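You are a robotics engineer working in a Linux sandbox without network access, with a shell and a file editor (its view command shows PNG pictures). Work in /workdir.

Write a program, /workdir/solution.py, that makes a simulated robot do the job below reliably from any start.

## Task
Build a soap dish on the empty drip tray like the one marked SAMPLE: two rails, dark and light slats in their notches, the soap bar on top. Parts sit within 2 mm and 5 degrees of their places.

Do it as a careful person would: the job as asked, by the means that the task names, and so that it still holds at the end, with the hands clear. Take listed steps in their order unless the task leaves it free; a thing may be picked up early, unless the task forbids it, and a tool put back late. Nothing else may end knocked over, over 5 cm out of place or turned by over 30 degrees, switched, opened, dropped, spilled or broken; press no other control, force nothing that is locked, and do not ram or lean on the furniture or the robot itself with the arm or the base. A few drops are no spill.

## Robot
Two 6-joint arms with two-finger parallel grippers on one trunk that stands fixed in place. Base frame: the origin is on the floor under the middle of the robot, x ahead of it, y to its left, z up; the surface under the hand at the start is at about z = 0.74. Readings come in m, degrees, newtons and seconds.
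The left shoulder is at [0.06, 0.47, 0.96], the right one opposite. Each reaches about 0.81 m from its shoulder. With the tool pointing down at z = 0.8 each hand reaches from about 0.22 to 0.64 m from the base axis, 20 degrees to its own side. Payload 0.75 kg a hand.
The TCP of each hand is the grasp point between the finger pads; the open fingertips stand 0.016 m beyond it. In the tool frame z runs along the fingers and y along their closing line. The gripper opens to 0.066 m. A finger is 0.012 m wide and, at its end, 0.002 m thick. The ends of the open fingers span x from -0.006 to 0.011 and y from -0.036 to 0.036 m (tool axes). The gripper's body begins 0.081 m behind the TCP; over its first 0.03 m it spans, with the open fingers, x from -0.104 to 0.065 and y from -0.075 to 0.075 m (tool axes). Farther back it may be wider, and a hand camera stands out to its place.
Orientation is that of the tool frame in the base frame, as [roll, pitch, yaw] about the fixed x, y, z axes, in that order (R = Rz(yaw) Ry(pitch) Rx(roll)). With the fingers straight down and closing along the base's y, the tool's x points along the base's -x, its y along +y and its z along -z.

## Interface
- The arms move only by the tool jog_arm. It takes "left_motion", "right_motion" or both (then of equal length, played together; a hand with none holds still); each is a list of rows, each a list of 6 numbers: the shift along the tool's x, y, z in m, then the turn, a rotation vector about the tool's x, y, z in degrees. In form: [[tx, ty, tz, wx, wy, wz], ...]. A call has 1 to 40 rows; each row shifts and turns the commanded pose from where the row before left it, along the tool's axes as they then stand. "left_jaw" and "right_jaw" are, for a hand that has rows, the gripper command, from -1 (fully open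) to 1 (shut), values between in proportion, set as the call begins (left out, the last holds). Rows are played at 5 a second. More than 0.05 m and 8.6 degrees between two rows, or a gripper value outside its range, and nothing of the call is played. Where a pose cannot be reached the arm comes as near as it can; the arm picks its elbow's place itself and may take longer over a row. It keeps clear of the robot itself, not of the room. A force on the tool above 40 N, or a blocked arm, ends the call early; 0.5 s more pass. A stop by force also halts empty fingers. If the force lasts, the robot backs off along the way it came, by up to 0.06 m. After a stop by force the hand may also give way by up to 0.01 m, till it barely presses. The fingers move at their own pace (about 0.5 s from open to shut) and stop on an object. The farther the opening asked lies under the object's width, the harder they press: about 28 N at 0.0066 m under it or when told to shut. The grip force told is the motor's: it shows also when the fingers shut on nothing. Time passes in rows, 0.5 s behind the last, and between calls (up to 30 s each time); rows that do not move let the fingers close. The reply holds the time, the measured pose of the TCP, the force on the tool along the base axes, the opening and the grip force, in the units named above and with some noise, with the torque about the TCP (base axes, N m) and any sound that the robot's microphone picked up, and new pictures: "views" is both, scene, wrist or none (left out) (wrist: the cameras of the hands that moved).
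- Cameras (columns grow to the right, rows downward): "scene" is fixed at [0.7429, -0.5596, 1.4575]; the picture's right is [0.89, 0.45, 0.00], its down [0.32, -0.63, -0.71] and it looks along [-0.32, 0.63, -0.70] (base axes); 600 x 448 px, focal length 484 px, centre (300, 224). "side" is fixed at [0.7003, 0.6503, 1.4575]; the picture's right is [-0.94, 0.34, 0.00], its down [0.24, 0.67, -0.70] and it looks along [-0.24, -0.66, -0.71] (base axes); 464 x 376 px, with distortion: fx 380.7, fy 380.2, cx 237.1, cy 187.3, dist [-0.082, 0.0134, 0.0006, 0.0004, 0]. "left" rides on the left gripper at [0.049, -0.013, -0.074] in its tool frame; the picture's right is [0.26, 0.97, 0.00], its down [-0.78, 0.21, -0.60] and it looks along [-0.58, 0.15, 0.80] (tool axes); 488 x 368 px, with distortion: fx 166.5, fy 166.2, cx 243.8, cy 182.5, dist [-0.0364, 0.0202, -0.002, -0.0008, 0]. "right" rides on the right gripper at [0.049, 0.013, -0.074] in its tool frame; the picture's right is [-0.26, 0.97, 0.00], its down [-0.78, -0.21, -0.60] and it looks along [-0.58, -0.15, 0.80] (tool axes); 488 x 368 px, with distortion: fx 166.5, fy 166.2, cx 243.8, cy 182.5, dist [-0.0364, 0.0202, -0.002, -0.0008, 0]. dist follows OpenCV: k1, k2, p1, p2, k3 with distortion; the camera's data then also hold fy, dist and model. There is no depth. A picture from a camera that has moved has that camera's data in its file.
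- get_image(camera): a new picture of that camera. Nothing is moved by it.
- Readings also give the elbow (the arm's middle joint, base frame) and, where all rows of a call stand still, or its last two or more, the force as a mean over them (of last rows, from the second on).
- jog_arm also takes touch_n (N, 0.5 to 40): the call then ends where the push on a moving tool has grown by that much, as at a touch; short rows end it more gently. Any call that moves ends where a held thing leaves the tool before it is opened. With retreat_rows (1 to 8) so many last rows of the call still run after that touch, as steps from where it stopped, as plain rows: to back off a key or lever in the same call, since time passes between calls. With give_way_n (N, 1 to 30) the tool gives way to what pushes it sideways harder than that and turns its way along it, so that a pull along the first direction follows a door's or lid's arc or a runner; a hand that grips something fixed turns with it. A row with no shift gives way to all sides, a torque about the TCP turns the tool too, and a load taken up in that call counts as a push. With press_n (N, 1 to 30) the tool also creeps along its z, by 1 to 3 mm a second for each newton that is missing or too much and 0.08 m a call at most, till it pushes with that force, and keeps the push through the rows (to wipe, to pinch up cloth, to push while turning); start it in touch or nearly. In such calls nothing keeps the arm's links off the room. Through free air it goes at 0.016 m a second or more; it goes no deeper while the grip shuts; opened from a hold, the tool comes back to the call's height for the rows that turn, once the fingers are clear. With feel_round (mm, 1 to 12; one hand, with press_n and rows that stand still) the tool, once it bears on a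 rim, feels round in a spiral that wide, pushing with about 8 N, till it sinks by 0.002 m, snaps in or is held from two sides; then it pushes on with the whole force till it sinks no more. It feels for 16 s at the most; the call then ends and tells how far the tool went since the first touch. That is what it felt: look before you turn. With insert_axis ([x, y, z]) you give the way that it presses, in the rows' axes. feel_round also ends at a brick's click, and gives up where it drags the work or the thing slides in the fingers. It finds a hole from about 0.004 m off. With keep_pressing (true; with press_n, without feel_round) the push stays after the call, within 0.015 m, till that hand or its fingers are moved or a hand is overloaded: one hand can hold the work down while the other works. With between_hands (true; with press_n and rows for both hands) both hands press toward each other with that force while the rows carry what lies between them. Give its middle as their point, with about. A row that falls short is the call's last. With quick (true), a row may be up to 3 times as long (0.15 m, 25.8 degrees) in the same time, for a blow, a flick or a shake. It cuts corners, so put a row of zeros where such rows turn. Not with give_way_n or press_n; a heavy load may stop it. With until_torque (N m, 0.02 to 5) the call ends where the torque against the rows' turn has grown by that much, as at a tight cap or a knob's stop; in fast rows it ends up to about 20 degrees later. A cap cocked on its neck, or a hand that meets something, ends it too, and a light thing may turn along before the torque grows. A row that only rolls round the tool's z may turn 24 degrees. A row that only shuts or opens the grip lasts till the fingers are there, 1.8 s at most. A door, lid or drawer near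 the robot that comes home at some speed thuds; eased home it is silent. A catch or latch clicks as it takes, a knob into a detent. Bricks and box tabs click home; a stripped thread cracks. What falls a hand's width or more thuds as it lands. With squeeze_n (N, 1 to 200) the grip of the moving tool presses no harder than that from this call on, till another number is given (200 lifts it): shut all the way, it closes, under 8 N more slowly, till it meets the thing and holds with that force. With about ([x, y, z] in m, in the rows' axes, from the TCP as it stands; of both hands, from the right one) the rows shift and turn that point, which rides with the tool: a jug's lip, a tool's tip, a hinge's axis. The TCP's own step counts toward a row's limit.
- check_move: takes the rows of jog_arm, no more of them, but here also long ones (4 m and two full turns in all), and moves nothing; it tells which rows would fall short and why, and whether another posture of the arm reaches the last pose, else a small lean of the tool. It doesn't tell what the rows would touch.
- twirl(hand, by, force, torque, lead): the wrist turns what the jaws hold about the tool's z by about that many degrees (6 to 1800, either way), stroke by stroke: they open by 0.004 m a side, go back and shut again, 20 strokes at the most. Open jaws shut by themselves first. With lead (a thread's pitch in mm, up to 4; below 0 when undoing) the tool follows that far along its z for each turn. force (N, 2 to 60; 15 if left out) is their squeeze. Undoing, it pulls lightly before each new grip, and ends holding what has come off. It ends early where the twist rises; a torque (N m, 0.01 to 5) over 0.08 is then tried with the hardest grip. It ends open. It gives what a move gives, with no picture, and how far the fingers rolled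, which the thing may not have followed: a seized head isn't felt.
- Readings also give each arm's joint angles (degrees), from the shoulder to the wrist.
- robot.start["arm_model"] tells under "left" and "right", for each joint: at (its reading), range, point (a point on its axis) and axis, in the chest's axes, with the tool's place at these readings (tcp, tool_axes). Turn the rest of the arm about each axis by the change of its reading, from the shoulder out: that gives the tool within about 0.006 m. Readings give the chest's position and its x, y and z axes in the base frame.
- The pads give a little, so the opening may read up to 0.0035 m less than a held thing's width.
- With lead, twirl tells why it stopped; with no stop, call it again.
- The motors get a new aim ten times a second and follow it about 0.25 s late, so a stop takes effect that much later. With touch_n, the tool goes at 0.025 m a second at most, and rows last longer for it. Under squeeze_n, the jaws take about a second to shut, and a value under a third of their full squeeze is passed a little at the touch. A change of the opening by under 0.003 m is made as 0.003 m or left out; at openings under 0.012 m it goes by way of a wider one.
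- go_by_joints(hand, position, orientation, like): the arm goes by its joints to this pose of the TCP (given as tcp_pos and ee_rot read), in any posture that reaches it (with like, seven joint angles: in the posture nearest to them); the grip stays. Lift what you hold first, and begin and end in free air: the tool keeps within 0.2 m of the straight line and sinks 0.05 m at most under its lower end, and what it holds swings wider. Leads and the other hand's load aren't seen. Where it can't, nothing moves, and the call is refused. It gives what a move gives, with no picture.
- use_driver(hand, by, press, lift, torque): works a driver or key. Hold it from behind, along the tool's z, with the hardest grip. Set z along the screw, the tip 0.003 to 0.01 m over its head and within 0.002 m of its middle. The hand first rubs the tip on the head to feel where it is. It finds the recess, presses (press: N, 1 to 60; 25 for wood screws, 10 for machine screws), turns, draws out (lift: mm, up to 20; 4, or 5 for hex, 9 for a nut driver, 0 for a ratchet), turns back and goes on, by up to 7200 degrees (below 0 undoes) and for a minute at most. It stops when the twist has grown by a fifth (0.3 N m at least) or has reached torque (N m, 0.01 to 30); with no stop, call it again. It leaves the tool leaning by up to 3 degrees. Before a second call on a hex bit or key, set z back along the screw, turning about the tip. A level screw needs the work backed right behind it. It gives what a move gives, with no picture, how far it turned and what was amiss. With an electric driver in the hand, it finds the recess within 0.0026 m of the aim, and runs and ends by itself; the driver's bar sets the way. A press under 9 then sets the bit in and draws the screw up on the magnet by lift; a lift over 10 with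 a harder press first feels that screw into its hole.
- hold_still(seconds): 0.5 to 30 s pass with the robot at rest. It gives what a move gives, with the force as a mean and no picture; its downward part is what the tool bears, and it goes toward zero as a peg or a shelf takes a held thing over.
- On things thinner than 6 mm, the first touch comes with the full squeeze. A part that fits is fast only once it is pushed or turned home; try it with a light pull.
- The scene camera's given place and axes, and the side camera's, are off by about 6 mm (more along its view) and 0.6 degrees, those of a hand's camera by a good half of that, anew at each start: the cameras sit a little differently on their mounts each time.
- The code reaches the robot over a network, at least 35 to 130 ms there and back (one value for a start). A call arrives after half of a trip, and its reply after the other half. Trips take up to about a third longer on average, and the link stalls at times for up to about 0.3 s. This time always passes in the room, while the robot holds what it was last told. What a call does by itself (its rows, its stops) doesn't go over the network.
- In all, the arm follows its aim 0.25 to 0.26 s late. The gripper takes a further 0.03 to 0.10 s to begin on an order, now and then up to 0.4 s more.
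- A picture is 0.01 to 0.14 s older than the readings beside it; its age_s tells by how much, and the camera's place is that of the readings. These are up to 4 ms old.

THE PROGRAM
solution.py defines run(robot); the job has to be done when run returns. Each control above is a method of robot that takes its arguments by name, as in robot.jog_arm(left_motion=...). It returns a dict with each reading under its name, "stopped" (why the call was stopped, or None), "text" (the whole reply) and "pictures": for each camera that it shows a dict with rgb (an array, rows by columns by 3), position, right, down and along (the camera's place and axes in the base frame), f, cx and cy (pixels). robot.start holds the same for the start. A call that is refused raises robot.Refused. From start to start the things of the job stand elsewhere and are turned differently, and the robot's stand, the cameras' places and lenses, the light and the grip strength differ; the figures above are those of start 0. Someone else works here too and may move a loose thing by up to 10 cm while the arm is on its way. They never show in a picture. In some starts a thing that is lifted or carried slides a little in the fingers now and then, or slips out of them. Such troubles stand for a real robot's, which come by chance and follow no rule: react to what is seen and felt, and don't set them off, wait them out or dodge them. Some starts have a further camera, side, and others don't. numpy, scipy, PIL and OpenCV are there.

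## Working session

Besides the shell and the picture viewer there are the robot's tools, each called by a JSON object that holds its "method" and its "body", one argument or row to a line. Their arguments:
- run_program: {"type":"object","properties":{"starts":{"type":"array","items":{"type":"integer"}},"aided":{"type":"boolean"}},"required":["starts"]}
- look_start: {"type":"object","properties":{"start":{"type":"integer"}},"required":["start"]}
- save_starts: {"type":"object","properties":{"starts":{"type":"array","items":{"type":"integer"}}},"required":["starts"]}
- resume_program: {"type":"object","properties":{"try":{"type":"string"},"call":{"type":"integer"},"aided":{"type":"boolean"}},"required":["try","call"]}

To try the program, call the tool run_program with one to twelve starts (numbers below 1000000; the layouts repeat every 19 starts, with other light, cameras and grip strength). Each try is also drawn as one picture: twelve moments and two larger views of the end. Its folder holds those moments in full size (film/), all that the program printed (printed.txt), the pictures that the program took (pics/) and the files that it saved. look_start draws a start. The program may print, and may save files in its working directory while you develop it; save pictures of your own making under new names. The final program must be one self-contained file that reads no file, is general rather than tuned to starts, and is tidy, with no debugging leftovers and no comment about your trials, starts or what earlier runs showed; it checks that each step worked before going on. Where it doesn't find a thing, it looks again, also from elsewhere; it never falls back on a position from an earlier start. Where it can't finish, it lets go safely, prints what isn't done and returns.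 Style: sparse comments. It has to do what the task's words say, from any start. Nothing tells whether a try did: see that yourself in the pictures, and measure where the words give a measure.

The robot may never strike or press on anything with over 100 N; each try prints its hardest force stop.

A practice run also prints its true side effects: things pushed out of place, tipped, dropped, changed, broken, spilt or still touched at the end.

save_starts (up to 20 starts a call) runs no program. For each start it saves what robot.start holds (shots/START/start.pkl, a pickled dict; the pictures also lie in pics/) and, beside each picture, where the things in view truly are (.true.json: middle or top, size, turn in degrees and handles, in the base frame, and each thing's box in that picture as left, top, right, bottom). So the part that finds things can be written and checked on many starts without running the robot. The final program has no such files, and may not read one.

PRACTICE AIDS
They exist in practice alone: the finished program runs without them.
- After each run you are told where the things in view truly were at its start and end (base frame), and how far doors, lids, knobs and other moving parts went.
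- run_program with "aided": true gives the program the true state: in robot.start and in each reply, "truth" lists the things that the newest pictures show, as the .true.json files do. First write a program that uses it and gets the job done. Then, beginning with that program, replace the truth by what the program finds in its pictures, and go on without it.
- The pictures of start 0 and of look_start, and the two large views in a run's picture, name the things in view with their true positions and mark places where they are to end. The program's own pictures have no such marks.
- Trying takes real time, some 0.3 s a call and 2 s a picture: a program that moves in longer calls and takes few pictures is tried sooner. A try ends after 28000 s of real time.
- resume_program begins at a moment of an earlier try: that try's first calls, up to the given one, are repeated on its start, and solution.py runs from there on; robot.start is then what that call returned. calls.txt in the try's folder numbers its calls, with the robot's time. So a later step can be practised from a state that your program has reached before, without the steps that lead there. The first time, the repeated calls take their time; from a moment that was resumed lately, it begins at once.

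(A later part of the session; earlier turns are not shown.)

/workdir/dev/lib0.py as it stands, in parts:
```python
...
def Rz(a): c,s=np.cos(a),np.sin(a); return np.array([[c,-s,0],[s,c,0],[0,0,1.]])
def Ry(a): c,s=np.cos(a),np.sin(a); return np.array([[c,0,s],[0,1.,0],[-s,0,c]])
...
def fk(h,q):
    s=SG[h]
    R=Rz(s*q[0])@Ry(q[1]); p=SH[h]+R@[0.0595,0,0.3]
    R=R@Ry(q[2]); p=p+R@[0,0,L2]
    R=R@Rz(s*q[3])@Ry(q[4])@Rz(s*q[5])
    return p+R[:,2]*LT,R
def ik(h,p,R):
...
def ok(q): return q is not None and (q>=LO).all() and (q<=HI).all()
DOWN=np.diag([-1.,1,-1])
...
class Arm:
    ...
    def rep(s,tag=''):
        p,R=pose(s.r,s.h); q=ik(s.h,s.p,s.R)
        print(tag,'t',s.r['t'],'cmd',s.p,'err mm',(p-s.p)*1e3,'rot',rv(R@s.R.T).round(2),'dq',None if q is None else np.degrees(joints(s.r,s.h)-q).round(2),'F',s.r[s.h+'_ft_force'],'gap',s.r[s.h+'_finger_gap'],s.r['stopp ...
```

```bash
cd /workdir; ls runs/002_start0 runs/002_start0/pics; head -c 9000 runs/002_start0/printed.txt; cat runs/002_start0/calls.txt | head -5
```

```text
runs/002_start0:
calls.txt
film
film.png
pics
printed.txt
solution.py

runs/002_start0/pics:
000_left.json
000_left.png
000_right.json
000_right.png
000_scene.json
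000_scene.png
000_side.json
000_side.png
026_left.json
026_left.png
026_scene.json
026_scene.png
028_left.json
028_left.png
028_scene.json
028_scene.png
031_left.json
031_left.png
031_scene.json
031_scene.png
[50.   5.9 80.7  0.  94.  50. ] [49.9938  5.8978 80.741  -0.0151 94.0014 49.9911]
zero t 1.2 cmd [0.309  0.1734 1.0701] err mm [ 0.  -0.2  0.1] rot [0. 0. 0.] dq [ 0.01  0.   -0.04  0.02 -0.    0.01] F [-2.1, 1.9, -3.0] gap 0.0661 
zero t 2.5 cmd [0.309  0.1734 1.0701] err mm [ 0.1 -0.2  0.1] rot [0. 0. 0.] dq [ 0.01  0.   -0.04  0.02 -0.    0.01] F [-2.2, 1.1, -2.0] gap 0.0661 
zero t 3.7 cmd [0.309  0.1734 1.0701] err mm [ 0.1 -0.2  0.2] rot [0. 0. 0.] dq [ 0.01  0.   -0.04  0.02  0.1   0.01] F [-1.1, 1.9, -1.7] gap 0.0661 
t: 3.7
left_tcp_pos: [0.3091, 0.1732, 1.0703]
left_ee_rot: [179.5, -0.4, -180.0]
left_ft_force: [-1.1, 1.9, -1.7]
left_mean force: [-1.84, 1.42, -1.61]
left_ft_torque: [-0.07, -0.16, 0.01]
left_finger_gap: 0.0661
left_grip_force: 0.1
left_joint angles: [50.0, 5.9, 0.0, 80.7, 0.0, 94.1, 50.0]
left_elbow: [0.1179, 0.4009, 1.2521]
right_tcp_pos: [0.3436, -0.0864, 1.0288]
right_ee_rot: [-179.3, -0.4, -179.9]
right_ft_force: [-3.4, -5.6, -2.9]
right_mean force: [-3.89, -5.33, -3.36]
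right_ft_torque: [0.23, -0.17, 0.01]
right_finger_gap: 0.0661
right_grip_force: 0.0
right_joint angles: [53.6, 24.9, 0.0, 60.9, 0.0, 94.9, 53.4]
right_elbow: [0.167, -0.3249, 1.2069]
left joints allow a turn about the tool's z of: [220.0, -120.0]
chest position: [-0.0002, -0.0, 0.96]
chest axes: [[1.0, 0.0, 0.0], [0.0, 1.0, 0.0], [0.0, 0.0, 1.0]]
dict_keys(['stopped', 'text', 't', 'left_tcp_pos', 'left_ee_rot', 'left_ft_force', 'left_mean force', 'left_ft_torque', 'left_finger_gap', 'left_grip_force', 'left_joint angles', 'left_elbow', 'right_tcp_pos', 'right_ee_rot', 'right_ft_force', 'right_mean force', 'right_ft_torque', 'right_finger_gap', 'right_grip_force', 'right_joint angles', 'right_elbow', "left joints allow a turn about the tool's z of", 'chest position', 'chest axes', 'truth', 'pictures'])
mv t 6.3 cmd [0.4 0.2 0.9] err mm [-0.7 -1.9  6.3] rot [-0.3 -0.2 -0.1] dq [ 0.15 -0.55 -0.54  0.1   0.7  -0.05] F [0.6, -0.5, 3.4] gap 0.0661 
zero t 7.7 cmd [0.4 0.2 0.9] err mm [-0.8 -1.7  5.9] rot [-0.3 -0.2 -0.1] dq [ 0.15 -0.45 -0.44  0.1   0.7  -0.05] F [0.3, -0.9, 3.7] gap 0.0661 
+x t 9.0 cmd [0.401 0.2   0.9  ] err mm [-0.9 -0.6  4.5] rot [-0.1  0.  -0.1] dq [ 0.13 -0.39 -0.23  0.1   0.62 -0.17] F [-5.8, 4.5, 0.0] gap 0.0661 
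+x t 10.2 cmd [0.402 0.2   0.9  ] err mm [-1.2 -0.2  3. ] rot [-0.1  0.  -0.1] dq [ 0.11 -0.33 -0.11  0.1   0.44 -0.19] F [-1.3, 1.7, 1.4] gap 0.0661 
+x t 11.4 cmd [0.403 0.2   0.9  ] err mm [-2.1 -0.3  2.9] rot [-0.1  0.  -0.1] dq [ 0.19 -0.46  0.1   0.1   0.36 -0.11] F [-3.8, 2.5, 1.2] gap 0.0661 
+x t 12.6 cmd [0.404 0.2   0.9  ] err mm [-2.8 -0.4  2.5] rot [-0.1  0.  -0.1] dq [ 0.17 -0.5   0.32  0.1   0.28 -0.03] F [-6.8, 5.5, 0.0] gap 0.0661 
+x t 13.9 cmd [0.405 0.2   0.9  ] err mm [-2.8 -0.3  2.5] rot [-0.1  0.  -0.1] dq [ 0.25 -0.53  0.34  0.1   0.2  -0.05] F [-7.2, 5.7, 0.3] gap 0.0661 
+x t 15.1 cmd [0.406 0.2   0.9  ] err mm [-2.6 -0.7  2.3] rot [-0.1  0.  -0.1] dq [ 0.23 -0.47  0.35  0.1   0.12 -0.07] F [-8.2, 4.8, -0.4] gap 0.0661 
+x t 16.3 cmd [0.407 0.2   0.9  ] err mm [-2.6 -1.3  2. ] rot [-0.2 -0.1 -0.1] dq [ 0.31 -0.51  0.37  0.1   0.04  0.01] F [-8.4, 5.2, -1.1] gap 0.0661 
+x t 17.5 cmd [0.408 0.2   0.9  ] err mm [-1.9 -1.8  2.9] rot [-0.3 -0.2 -0.1] dq [ 0.29 -0.45  0.19  0.1   0.05  0.09] F [-8.1, 6.2, -1.0] gap 0.0661 
-x t 18.8 cmd [0.407 0.2   0.9  ] err mm [-0.7 -1.8  3. ] rot [-0.3 -0.2 -0.1] dq [ 0.21 -0.31 -0.13  0.1   0.14  0.01] F [-3.6, 2.8, 0.8] gap 0.0661 
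-x t 20.0 cmd [0.406 0.2   0.9  ] err mm [ 0.2 -1.7  2.8] rot [-0.2 -0.1 -0.1] dq [ 0.13 -0.17 -0.25  0.1   0.22 -0.17] F [1.1, -0.3, 2.2] gap 0.0661 
-x t 21.2 cmd [0.405 0.2   0.9  ] err mm [ 0.  -0.7  1.3] rot [-0.1  0.1 -0.1] dq [ 0.05 -0.03 -0.16  0.1   0.3  -0.25] F [4.2, -2.7, 1.7] gap 0.0661 
-x t 22.4 cmd [0.404 0.2   0.9  ] err mm [ 0.8 -0.6  1.1] rot [-0.1  0.1 -0.1] dq [-0.03  0.1  -0.38  0.1   0.28 -0.33] F [3.3, -2.7, 2.2] gap 0.0661 
-x t 23.6 cmd [0.403 0.2   0.9  ] err mm [ 1.6 -0.5  0.9] rot [ 0.   0.1 -0.1] dq [-0.11  0.24 -0.6   0.1   0.36 -0.41] F [2.8, -1.3, 1.4] gap 0.0661 
-x t 24.8 cmd [0.402 0.2   0.9  ] err mm [ 1.3  0.2 -0.9] rot [ 0.1  0.3 -0.2] dq [-0.19  0.37 -0.41  0.1   0.34 -0.39] F [5.3, -4.1, 1.6] gap 0.0661 
-x t 26.0 cmd [0.401 0.2   0.9  ] err mm [ 1.2  0.  -1.9] rot [ 0.1  0.3 -0.2] dq [-0.17  0.51 -0.43  0.1   0.32 -0.47] F [4.6, -3.9, 1.7] gap 0.0661 
-x t 27.3 cmd [0.4 0.2 0.9] err mm [ 0.  -0.5 -2.9] rot [ 0.3  0.5 -0.2] dq [ 0.05  0.65 -0.44  0.1   0.3  -0.25] F [5.9, -4.1, 0.8] gap 0.0661 
slat t 29.5 cmd [0.47  0.232 0.79 ] err mm [-3.1 -3.7  1.9] rot [ 0.   0.1 -0.2] dq [ 0.57 -0.25  0.04  0.1   0.31  0.27] F [-8.0, 4.8, 2.2] gap 0.0661 
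tray t 31.7 cmd [0.47 0.1  0.85] err mm [0.  2.1 3.2] rot [-0.1   0.1  -0.12] dq [-0.19 -0.56  0.35  0.2   0.16 -0.5 ] F [-8.5, 7.7, 0.1] gap 0.0661 
tray t 33.5 cmd [0.52 0.05 0.8 ] err mm [ 1.1 -2.5  6.6] rot [-0.12 -0.02 -0.13] dq [ 0.09 -0.22 -0.92  0.55  1.01 -0.59] F [-2.3, 2.3, 4.8] gap 0.0661 
t: 33.5
left_tcp_pos: [0.5211, 0.0475, 0.8066]
left_ee_rot: [-163.4, 24.1, -173.2]
left_ft_force: [-2.3, 2.3, 4.8]
left_mean force: [-0.88, 1.03, 2.77]
left_ft_torque: [0.1, 0.22, 0.1]
left_finger_gap: 0.0661
left_grip_force: 0.1
left_joint angles: [44.9, 48.2, 0.0, 68.4, -12.7, 36.0, 56.6]
left_elbow: [0.247, 0.2839, 1.1161]
right_tcp_pos: [0.3437, -0.0863, 1.029]
right_ee_rot: [-179.3, -0.4, -179.9]
right_ft_force: [-0.1, -0.6, 0.0]
right_mean force: [-0.8, -0.85, -0.48]
right_ft_torque: [0.03, -0.04, -0.02]
right_finger_gap: 0.0661
right_grip_force: 0.1
right_joint angles: [53.6, 25.1, 0.0, 60.7, -0.1, 95.1, 53.4]
right_elbow: [0.1669, -0.324, 1.207]
left joints allow a turn about the tool's z of: [230.0, -120.0]
chest position: [-0.0002, -0.0, 0.96]
chest axes: [[1.0, 0.0, 0.0], [0.0, 1.0, 0.0], [0.0, 0.0, 1.0]]
[{'name': 'notched rail', 'centre': [0.331, 0.098, 0.75], 'size': [0.128, 0.01, 0.02], 'yaw': -72.0, 'tilt': 0, 'foot_top_z': [0.74, 0.76]}, {'name': 'notched rail', 'centre': [0.608, -0.191, 0.75], 'size': [0.128, 0.01, 0.02], 'yaw': -53.0, 'tilt': 0, 'foot_top_z': [0.74, 0.76]}, {'name': 'dark slat', 'centre': [0.439, -0.175, 0.749], 'size': [0.088, 0.011, 0.018], 'yaw': -52.0, 'tilt': 0, 'foot_top_z': [0.74, 0.758]}, {'name': 'light slat', 'centre': [0.7, 0.274, 0.749], 'size': [0.088, 0.011, 0.018], 'yaw': -101.0, 'tilt': 0, 'foot_top_z': [0.74, 0.758]}, {'name': 'dark slat', 'centre': [0.425, 0.038, 0.749], 'size': [0.088, 0.011, 0.018], 'yaw': -49.0, 'tilt':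 0, 'foot_top_z': [0.74, 0.758]}, {'name': 'light slat', 'centre': [0.687, 0.174, 0.749], 'size': [0.088, 0.011, 0.018], 'yaw': 15.0, 'tilt': 0, 'foot_top_z': [0.74, 0.758]}, {'name': 'dark slat', 'centre': [0.526, 0.232, 0.749], 'size': [0.088, 0.011, 0.018], 'yaw': -30.0, 'tilt': 0, 'foot_top_z': [0.74, 0.758]}, {'name': 'spearmint soap bar', 'centre': [0.388, 0.244, 0.752], 'size': [0.078, 0.054, 0.024], 'yaw': 6.0, 'tilt': 0, 'foot_top_z': [0.74, 0.764]}, {'name': 'drip tray', 'centre': [0.588, 0.03, 0.748], 'size': [0.148, 0.096, 0.016], 'yaw': -90.0, 'tilt': 0, 'foot_top_z': [0.74, 0.756]}, {'name': 'sample soap dish', 'centre': [0.791, -0.044, 0.786], 'size': [0.16, 0.13, 0.092], 'yaw': -121.0, 'tilt': 0, 'foot_top_z': [0.74, 0.832]}, {'name': 'spearmint scent bottle', 'centre': [0.538, -0.285, 0.788], 'size': [0.04, 0.04, 0.096], 'yaw': -86.0, 'tilt': 0, 'foot_top_z': [0.74, 0.836]}, {'name': 'rosemary scent bottle', 'centre': [0.448, -0.305, 0.788], 'size': [0.04, 0.04, 0.096], 'yaw': -87.0, 'tilt': 0, 'foot_top_z': [0.74, 0.836]}, {'name': 'eucalyptus scent bottle', 'centre': [0.633, -0.315, 0.788], 'size': [0.04, 0.04, 0.096], 'yaw': -96.0, 'tilt': 0, 'foot_top_z': [0.74, 0.836]}]
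tray t 35.2 cmd [0.52 0.05 0.86] err mm [ -3.3   2.2 -23.7] rot [1.72 1.7  0.04] dq [ 0.09  2.43 -0.52 -0.03  0.52  0.04] F [0.4, -0.7, -4.8] gap 0.0661 
tray t 38.0 cmd [0.35 0.2  0.86] err mm [-1.5 -2.  -7.2] rot [ 0.7  0.5 -0.1] dq [ 0.45  1.24 -0.3  -0.1  -0.04  0.35] F [5.9, -7.0, -4.0] gap 0.0661 
rail t 40.2 cmd [0.31 0.09 0.79] err mm [2.  2.9 2.9] rot [ 0.32 -0.   -0.3 ] dq [-0.36 -0.41  0.07 -0.1   0.54 -0.66] F [-4.1, 8.2, 2.9] gap 0.0661 
up t 42.6 cmd [0.35 0.2  0.9 ] err mm [-1.  -1.9 -6.3] rot [0.8  0.8  0.09] dq [ 0.25  1.27 -0.6   0.    0.43  0.25] F [4.5, -4.4, -3.6] gap 0.0661 
t: 43.7
left_tcp_pos: [0.3963, 0.2015, 0.9441]
left_ee_rot: [179.7, -0.5, -180.0]
left_ft_force: [-8.8, 6.2, -1.8]
left_ft_torque: [-0.14, -0.16, 0.05]
left_finger_gap: 0.0661
left_grip_force: 0.0
left_joint angles: [38.6, 17.1, 0.0, 89.5, 0.1, 74.1, 38.6]
left_elbow: [0.1731, 0.38, 1.2289]
right_tcp_pos: [0.3437, -0.0863, 1.0288]
right_ee_rot: [-179.2, -0.4, -179.9]
right_ft_force: [-1.0, -0.6, 0.0]
right_ft_torque: [0.02, 0.01, 0.0]
right_finger_gap: 0.0661
right_grip_force: 0.0
right_joint angles: [53.6, 25.1, 0.0, 60.7, -0.1, 95.2, 53.4]
right_elbow: [0.168, -0.3239, 1.206]
chest position: [-0.0002, -0.0, 0.96]
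chest axes: [[1.0, 0.0, 0.0], [0.0, 1.0, 0.0], [0.0, 0.0, 1.0]]
t: 45.7
left1 1.2 s jog_arm
2 2.5 s jog_arm
3 3.7 s jog_arm
4 6.3 s jog_arm
5 7.7 s jog_arm
```

```bash
cd /workdir; cat > dev/mk.py <<'E'
import sys,cv2,numpy as np
# usage: mk.py out scale cols [crop=x0,y0,x1,y1] files...
out,sc,cols=sys.argv[1],float(sys.argv[2]),int(sys.argv[3]); fs=sys.argv[4:]
crop=None; ims=[]
for f in fs:
    if f.startswith('crop='): crop=[int(x) for x in f[5:].split(',')]; continue
    im=cv2.imread(f)
    if crop: im=im[crop[1]:crop[3],crop[0]:crop[2]]
    im=cv2.resize(im,None,fx=sc,fy=sc,interpolation=cv2.INTER_CUBIC if sc>1 else cv2.INTER_AREA)
    im=(255*(im/255.)**0.8).astype(np.uint8)
    cv2.putText(im,f.split('/')[-1][:-4],(3,14),0,0.5,(0,255,255),1)
    ims.append(im)
H=max(i.shape[0] for i in ims);W=max(i.shape[1] for i in ims)
rows=(len(ims)+cols-1)//cols
M=np.zeros((rows*H,cols*W,3),np.uint8)
for k,i in enumerate(ims): M[k//cols*H:k//cols*H+i.shape[0],k%cols*W:k%cols*W+i.shape[1]]=i
cv2.imwrite(out,M)
E
P=runs/002_start0/pics; python3 dev/mk.py dev/z.png 1.6 2 $P/026_left.png $P/028_left.png $P/031_left.png crop=100,50,588,418 $P/028_scene.png
```

```text
(no output)
```

View /workdir/dev/z.png

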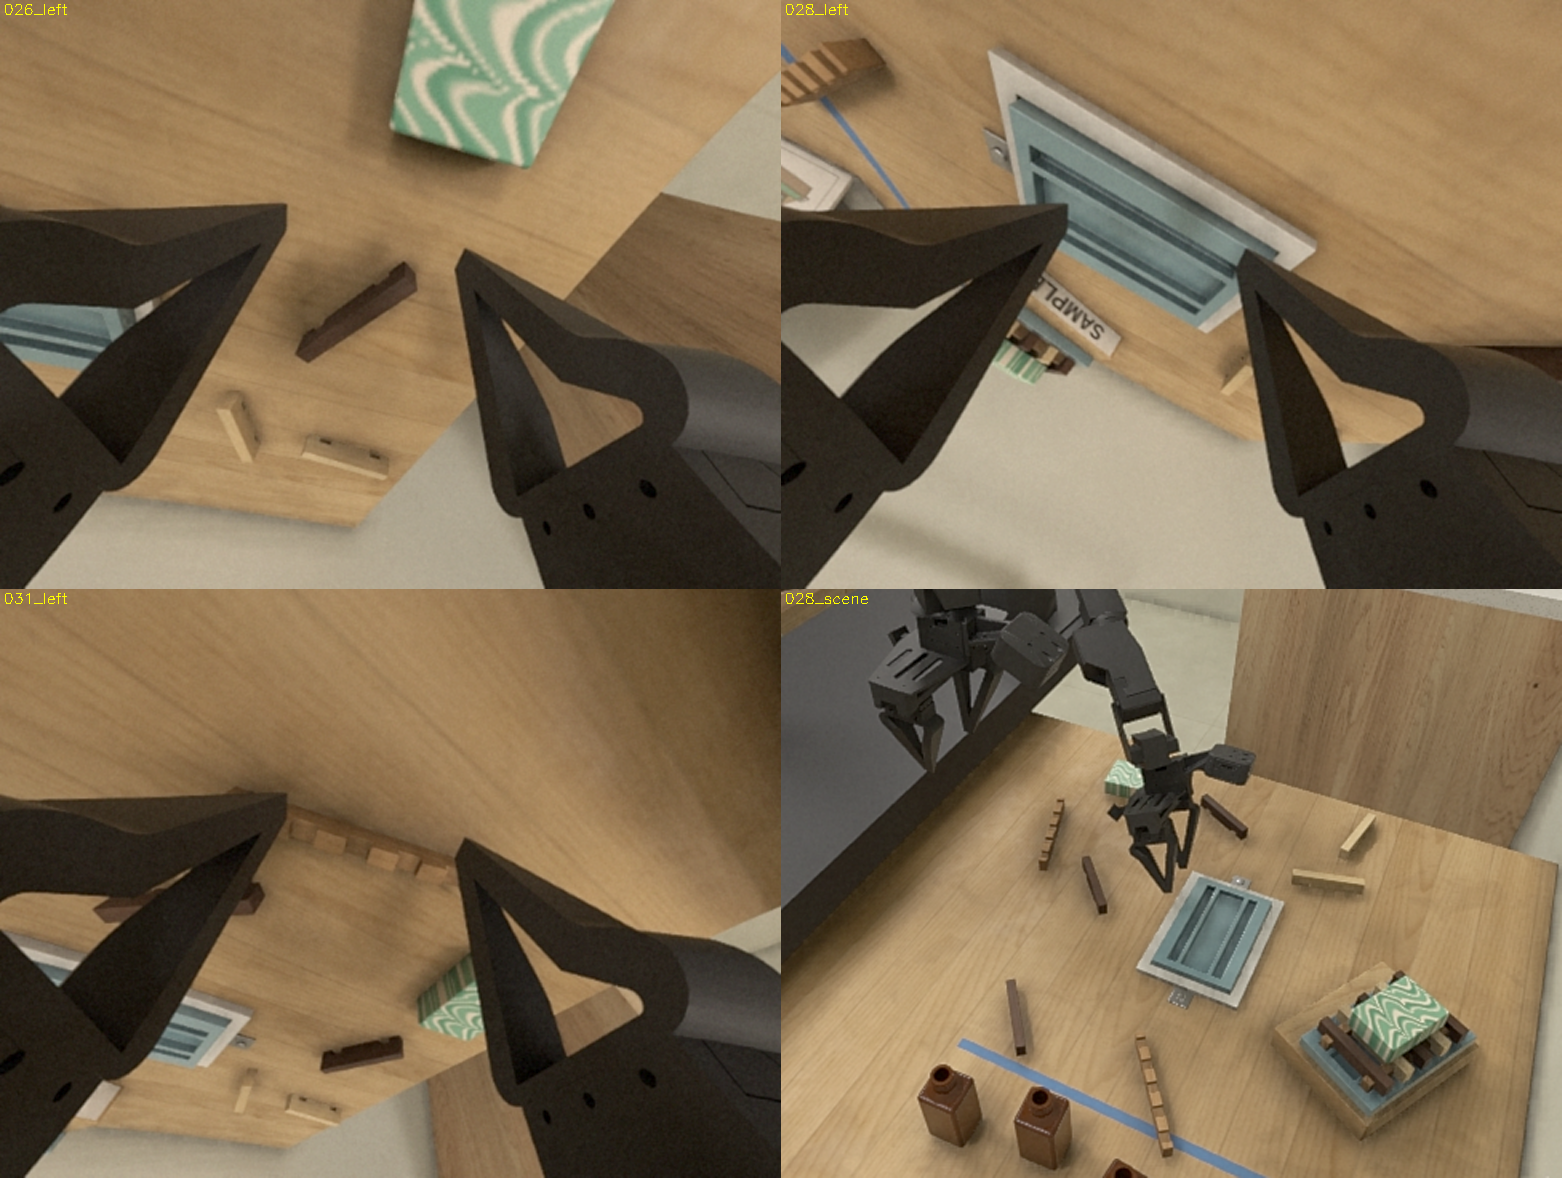

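```bash
cd /workdir; cat >> dev/lib0.py <<'E'
CAM={'left':np.array([0.049,-0.013,-0.074]),'right':np.array([0.049,0.013,-0.074])}
def lean(az,t,yaw):
    # tool leaning by t toward azimuth az, tool's -x heading yaw
    return Rz(np.radians(az))@Ry(-np.radians(t))@Rz(np.radians(yaw-az))@DOWN
def jgo(a,p,R,jaw=None,hold=2,**kw):
    # joint-space interpolation
    q0=ik(a.h,a.p,a.R); q1=ik(a.h,np.array(p,float),R); assert ok(q1),(p,q1)
    n=int(np.ceil(np.abs(q1-q0).max()/np.radians(4)))+1
    rows=[]
    for i in range(1,n+1):
        pi,Ri=fk(a.h,q0+(q1-q0)*i/n); rows+=a.rows(pi,Ri,0.045,8.4); a.p,a.R=pi,Ri
    rows+=[[0.]*6]*hold
    while rows:
        k={a.h+'_motion':rows[:40]}; rows=rows[40:]
        if jaw is not None: k[a.h+'_jaw']=jaw
        if not rows: k.update(kw)
        a.r=a.robot.jog_arm(**k)
        if a.r['stopped']: print('STOP',a.r['stopped'])
    return a.r
E
cat > dev/e2.py <<'E'
def run(robot):
    a=Arm(robot,'left'); log=[]
    def view(X,R,D):
        p=np.array(X)-R[:,2]*D-R@CAM['left']
        if not ok(ik('left',p,R)): print('unreach',X,p); return
        jgo(a,p,R,views='wrist'); a.rep(); log.append(a.r)
    T=[0.588,0.03,0.75]
    view(T,lean(-40,20,140),0.22)
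    view(T,lean(-40,22,140),0.14)
    view(T,lean(-40,25,140),0.12)
    view([0.588,0.07,0.75],lean(-40,22,90),0.115)
    view([0.588,0.04,0.75],lean(-40,28,90),0.125)
    view([0.588,0.04,0.75],lean(-40,28,180),0.125)
    view([0.588,0.04,0.75],lean(-40,28,140),0.22)
    view([0.687,0.174,0.75],lean(-30,30,110),0.12)
    view([0.526,0.232,0.75],lean(-30,0,110),0.2)
    view([0.526,0.232,0.75],lean(-30,0,60),0.12)
    view([0.5,0.2,0.75],lean(-30,0,60),0.12)
    view([0.4,0.2,0.75],lean(-30,0,60),0.2)
    view([0.331,0.098,0.75],lean(-30,0,18),0.115)
    view([0.311,0.092,0.75],lean(18,20,18),0.115)
    view([0.311,0.092,0.75],lean(18,35,18),0.125)
    view([0.311,0.092,0.75],lean(18,35,18),0.22)
    view([0.425,0.038,0.75],lean(41,35,41),0.22)
    view([0.415,0.03,0.75],lean(41,35,41),0.125)
    view([0.415,0.03,0.75],lean(41,35,41),0.22)
    pickle.dump(log,open('log.pkl','wb'))
E
cat dev/lib0.py dev/e2.py > solution.py
```

```text
(no output)
```

{"method": "run_program", "body": {
  "starts": [0],
  "aided": true
}}

```text
start 0: the program ran to its end; ended at 63 s after 17 calls; force stops 0; side effects: none; picture: runs/003_start0/film.png
truly, at the start (base frame, m): notched rail middle [0.331, 0.098, 0.75], turned -72.0 degrees; notched rail middle [0.608, -0.191, 0.75], turned -53.0 degrees; dark slat middle [0.439, -0.175, 0.749], turned -52.0 degrees; light slat middle [0.7, 0.274, 0.749], turned -101.0 degrees; dark slat middle [0.425, 0.038, 0.749], turned -49.0 degrees; light slat middle [0.687, 0.174, 0.749], turned 15.0 degrees; dark slat middle [0.526, 0.232, 0.749], turned -30.0 degrees; spearmint soap bar middle [0.388, 0.244, 0.752], turned 6.0 degrees; rosemary scent bottle middle [0.448, -0.305, 0.788], turned -87.0 degrees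; spearmint scent bottle middle [0.538, -0.285, 0.788], turned -86.0 degrees; drip tray middle [0.588, 0.03, 0.748], turned -90.0 degrees; eucalyptus scent bottle middle [0.633, -0.315, 0.788], turned -96.0 degrees
truly, at the end (base frame, m): notched rail middle [0.331, 0.098, 0.75], turned -72.0 degrees; notched rail middle [0.608, -0.191, 0.75], turned -53.0 degrees; dark slat middle [0.439, -0.175, 0.749], turned -52.0 degrees; light slat middle [0.7, 0.274, 0.749], turned -101.0 degrees; dark slat middle [0.425, 0.038, 0.749], turned -49.0 degrees; light slat middle [0.687, 0.174, 0.749], turned 15.0 degrees; dark slat middle [0.526, 0.232, 0.749], turned -30.0 degrees; spearmint soap bar middle [0.388, 0.244, 0.752], turned 6.0 degrees; drip tray middle [0.589, 0.029, 0.748], turned -90.0 degrees; rosemary scent bottle middle [0.448, -0.305, 0.788], turned -87.0 degrees; spearmint scent bottle middle [0.538, -0.285, 0.788], turned -86.0 degrees; eucalyptus scent bottle middle [0.633, -0.315, 0.788], turned -96.0 degrees
 err mm [-1.6468 -0.6322  0.9148] rot [-0.15  0.49 -0.  ] dq [ 0.05 -0.24  0.14  0.53  0.4  -0.26] F [-7.2, 5.7, 2.8] gap 0.0661 
 t 6.7 cmd [0.5604 0.1013 0.7756] err mm [ 5.6243 12.1288 -0.6683] rot [ 1.5   0.54 -0.33] dq [-1.15  0.1  -0.54 -0.41  1.72 -1.39] F [-2.3, 10.4, 14.3] gap 0.0661 
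 t 21.6 cmd [0.5233 0.0402 0.7813] err mm [ 1.225  -0.2948  2.0688] rot [-0.05  0.28  0.15] dq [-0.15  0.11 -0.65  0.3   0.67 -0.17] F [-6.1, 5.3, 2.8] gap 0.0661 
unreach [0.588, 0.04, 0.75] [0.494  0.1019 0.8559]
 t 36.6 cmd [0.6434 0.224  0.7669] err mm [-1.0311 -3.4245  2.209 ] rot [-0.33  0.16 -0.31] dq [ 0.27 -0.15 -0.17  0.63  0.38 -0.41] F [2.6, -1.5, 1.8] gap 0.0661 
 t 39.9 cmd [0.497  0.2736 0.876 ] err mm [ -1.625   -0.7987 -13.9   ] rot [-0.01  1.49 -0.09] dq [-0.1   1.76 -0.12  0.6  -0.34 -0.5 ] F [6.5, -3.0, -2.5] gap 0.0661 
 t 44.0 cmd [0.5392 0.2809 0.796 ] err mm [-3.0417 -3.6352  1.4   ] rot [-0.42  0.47  0.3 ] dq [ 0.27 -0.22  0.13  0.7   0.39  0.17] F [-10.8, 4.1, 0.8] gap 0.0661 
 t 45.6 cmd [0.5132 0.2489 0.796 ] err mm [ -4.0417   0.1648 -14.9   ] rot [ 0.23  1.6  -0.01] dq [-0.    1.86 -0.3   0.7   0.05 -0.4 ] F [11.6, -4.0, -3.5] gap 0.0661 
 t 48.0 cmd [0.4132 0.2489 0.876 ] err mm [ 1.0583 -0.9352 -8.6   ] rot [0.15 1.07 0.2 ] dq [-0.24  1.56 -0.62  0.6   0.06 -0.34] F [8.8, -4.8, -2.3] gap 0.0661 
 t 50.7 cmd [0.3736 0.1255 0.791 ] err mm [ 1.1155 -0.0056  2.9   ] rot [0.03 0.22 0.6 ] dq [-0.19 -0.16 -0.51  0.2   0.77  0.21] F [-6.0, 6.8, 2.5] gap 0.0661 
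 t 53.5 cmd [0.3374 0.1143 0.8053] err mm [ -0.6376   2.0409 -10.5864] rot [1.1  0.88 0.27] dq [-0.19  1.61 -0.55  0.44  0.28 -0.35] F [4.2, -5.5, -4.4] gap 0.0661 
 t 55.9 cmd [0.3173 0.1077 0.8199] err mm [ 0.964   0.4723 -9.082 ] rot [0.83 0.37 0.33] dq [-0.14  1.57 -0.8   0.15  0.09 -0.13] F [3.7, -8.2, -5.3] gap 0.0661 
 t 58.0 cmd [0.2655 0.0909 0.8977] err mm [  0.7868   3.5106 -10.2014] rot [ 1.66 -0.1   0.2 ] dq [-0.09  1.35  0.24 -0.37  0.15  0.28] F [0.0, 0.0, -5.3] gap 0.0661 
 t 61.3 cmd [0.3836 0.0192 0.8977] err mm [-23.1631   2.4954   8.0986] rot [ 0.12 -0.93 -4.95] dq [ 2.56 -7.17 12.5  -1.12 -5.87  1.18] F [-5.8, 15.1, -0.9] gap 0.0661 
 t 62.1 cmd [0.4147 0.047  0.8199] err mm [-54.287  -25.2531  85.718 ] rot [ 0.18 -0.88 -4.89] dq [ 6.59 -8.7   0.26 -0.18  7.88 -3.16] F [-5.9, 15.0, -1.2] gap 0.0661 
 t 63.4 cmd [0.3736 0.0112 0.8977] err mm [-26.1631  -1.2046  35.4986] rot [ 1.26 -0.65 -3.79] dq [ 3.04 -5.68  4.73 -1.35  1.24 -1.77] F [-5.4, 24.1, -8.2] gap 0.0661
```

```bash
cd /workdir; cut -c1-100 runs/003_start0/printed.txt | head -8; ls runs/003_start0 runs/003_start0/pics | tr '\n' ' '; python3 -c "
import pickle
l=pickle.load(open('runs/003_start0/log.pkl','rb'))
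print(l[-2]['text'][:300]); print(l[-2]['text'][-500:])
"; P=runs/003_start0/pics; python3 dev/mk.py dev/z.png 0.9 4 $(ls $P/*_left.png | tail -n +2 | head -12)
```

```text
unreach [0.588, 0.03, 0.75] [0.5061 0.0817 0.8704]
unreach [0.588, 0.03, 0.75] [0.5259 0.0651 0.7928]
unreach [0.588, 0.03, 0.75] [0.5307 0.0611 0.771 ]
 t 4.8 cmd [0.5655 0.1269 0.7725] err mm [-1.6468 -0.6322  0.9148] rot [-0.15  0.49 -0.  ] dq [ 0.05
 t 6.7 cmd [0.5604 0.1013 0.7756] err mm [ 5.6243 12.1288 -0.6683] rot [ 1.5   0.54 -0.33] dq [-1.15
 t 21.6 cmd [0.5233 0.0402 0.7813] err mm [ 1.225  -0.2948  2.0688] rot [-0.05  0.28  0.15] dq [-0.1
unreach [0.588, 0.04, 0.75] [0.494  0.1019 0.8559]
 t 36.6 cmd [0.6434 0.224  0.7669] err mm [-1.0311 -3.4245  2.209 ] rot [-0.33  0.16 -0.31] dq [ 0.2
runs/003_start0: calls.txt film film.png log.pkl pics printed.txt solution.py  runs/003_start0/pics: 000_left.json 000_left.png 000_right.json 000_right.png 000_scene.json 000_scene.png 000_side.json 000_side.png 001_left.json 001_left.png 002_left.json 002_left.png 006_left.json 006_left.png 010_left.json 010_left.png 012_left.json 012_left.png 013_left.json 013_left.png 015_left.json 015_left.png 016_left.json 016_left.png 017_left.json 017_left.png 019_left.json 019_left.png 020_left.json 020_left.png 022_left.json 022_left.png 023_left.json 023_left.png 025_left.json 025_left.png 026_left.json 026_left.png t: 62.1
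left_tcp_pos: [0.3604, 0.0217, 0.9056]
left_ee_rot: [-179.5, 35.8, -143.6]
left_ft_force: [-5.9, 15.0, -1.2]
left_ft_torque: [-0.17, -0.13, -0.15]
left_finger_gap: 0.0661
left_grip_force: 0.1
left_joint angles: [68.3, 47.1, 0.0, 53.1, -34.6, 89.7, 107.8]
left_elbow: [0.1559, 0.2281, 1.121]
l
her arm; short by 0.018 m and 0.0 degrees)
right_tcp_pos: [0.3436, -0.0862, 1.0287]
right_ee_rot: [-179.2, -0.5, -179.9]
right_ft_force: [0.7, -1.7, -0.8]
right_ft_torque: [-0.01, 0.01, 0.0]
right_finger_gap: 0.0661
right_grip_force: 0.1
right_joint angles: [53.6, 25.1, 0.0, 60.7, -0.1, 95.2, 53.4]
right_elbow: [0.168, -0.324, 1.206]
left joints allow a turn about the tool's z of: [280.0, -60.0]
chest position: [-0.0002, -0.0, 0.96]
chest axes: [[1.0, 0.0, 0.0], [0.0, 1.0, 0.0], [0.0, 0.0, 1.0]]
```

View /workdir/dev/z.png

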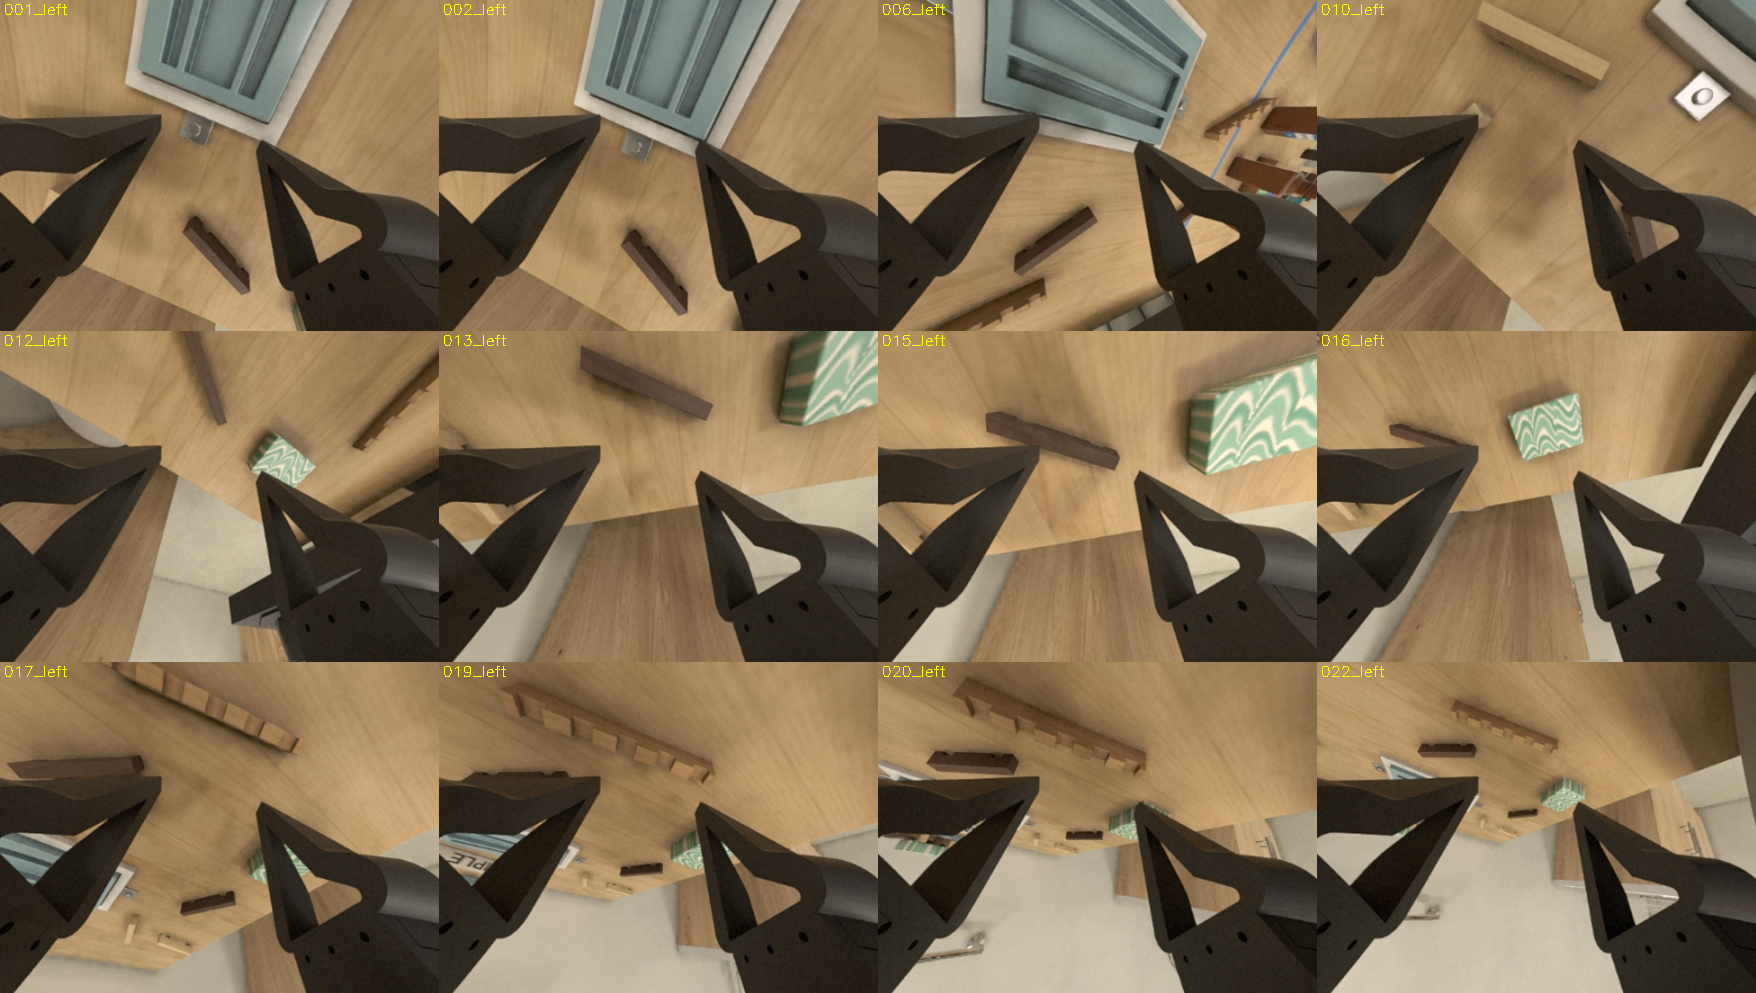

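```bash
cd /workdir; python3 - <<'E'
import cv2,numpy as np
P='runs/003_start0/pics/'
def c(f,b,s):
    im=cv2.imread(P+f)[b[1]:b[3],b[0]:b[2]]
    return cv2.resize(im,None,fx=s,fy=s,interpolation=cv2.INTER_CUBIC)
A=c('006_left.png',(70,0,390,175),4); B=c('019_left.png',(20,0,340,150),4); C=c('010_left.png',(160,0,488,140),4)[:,:1280]
cv2.imwrite('dev/z.png',np.vstack([A,B]))
E
```

```text
(no output)
```

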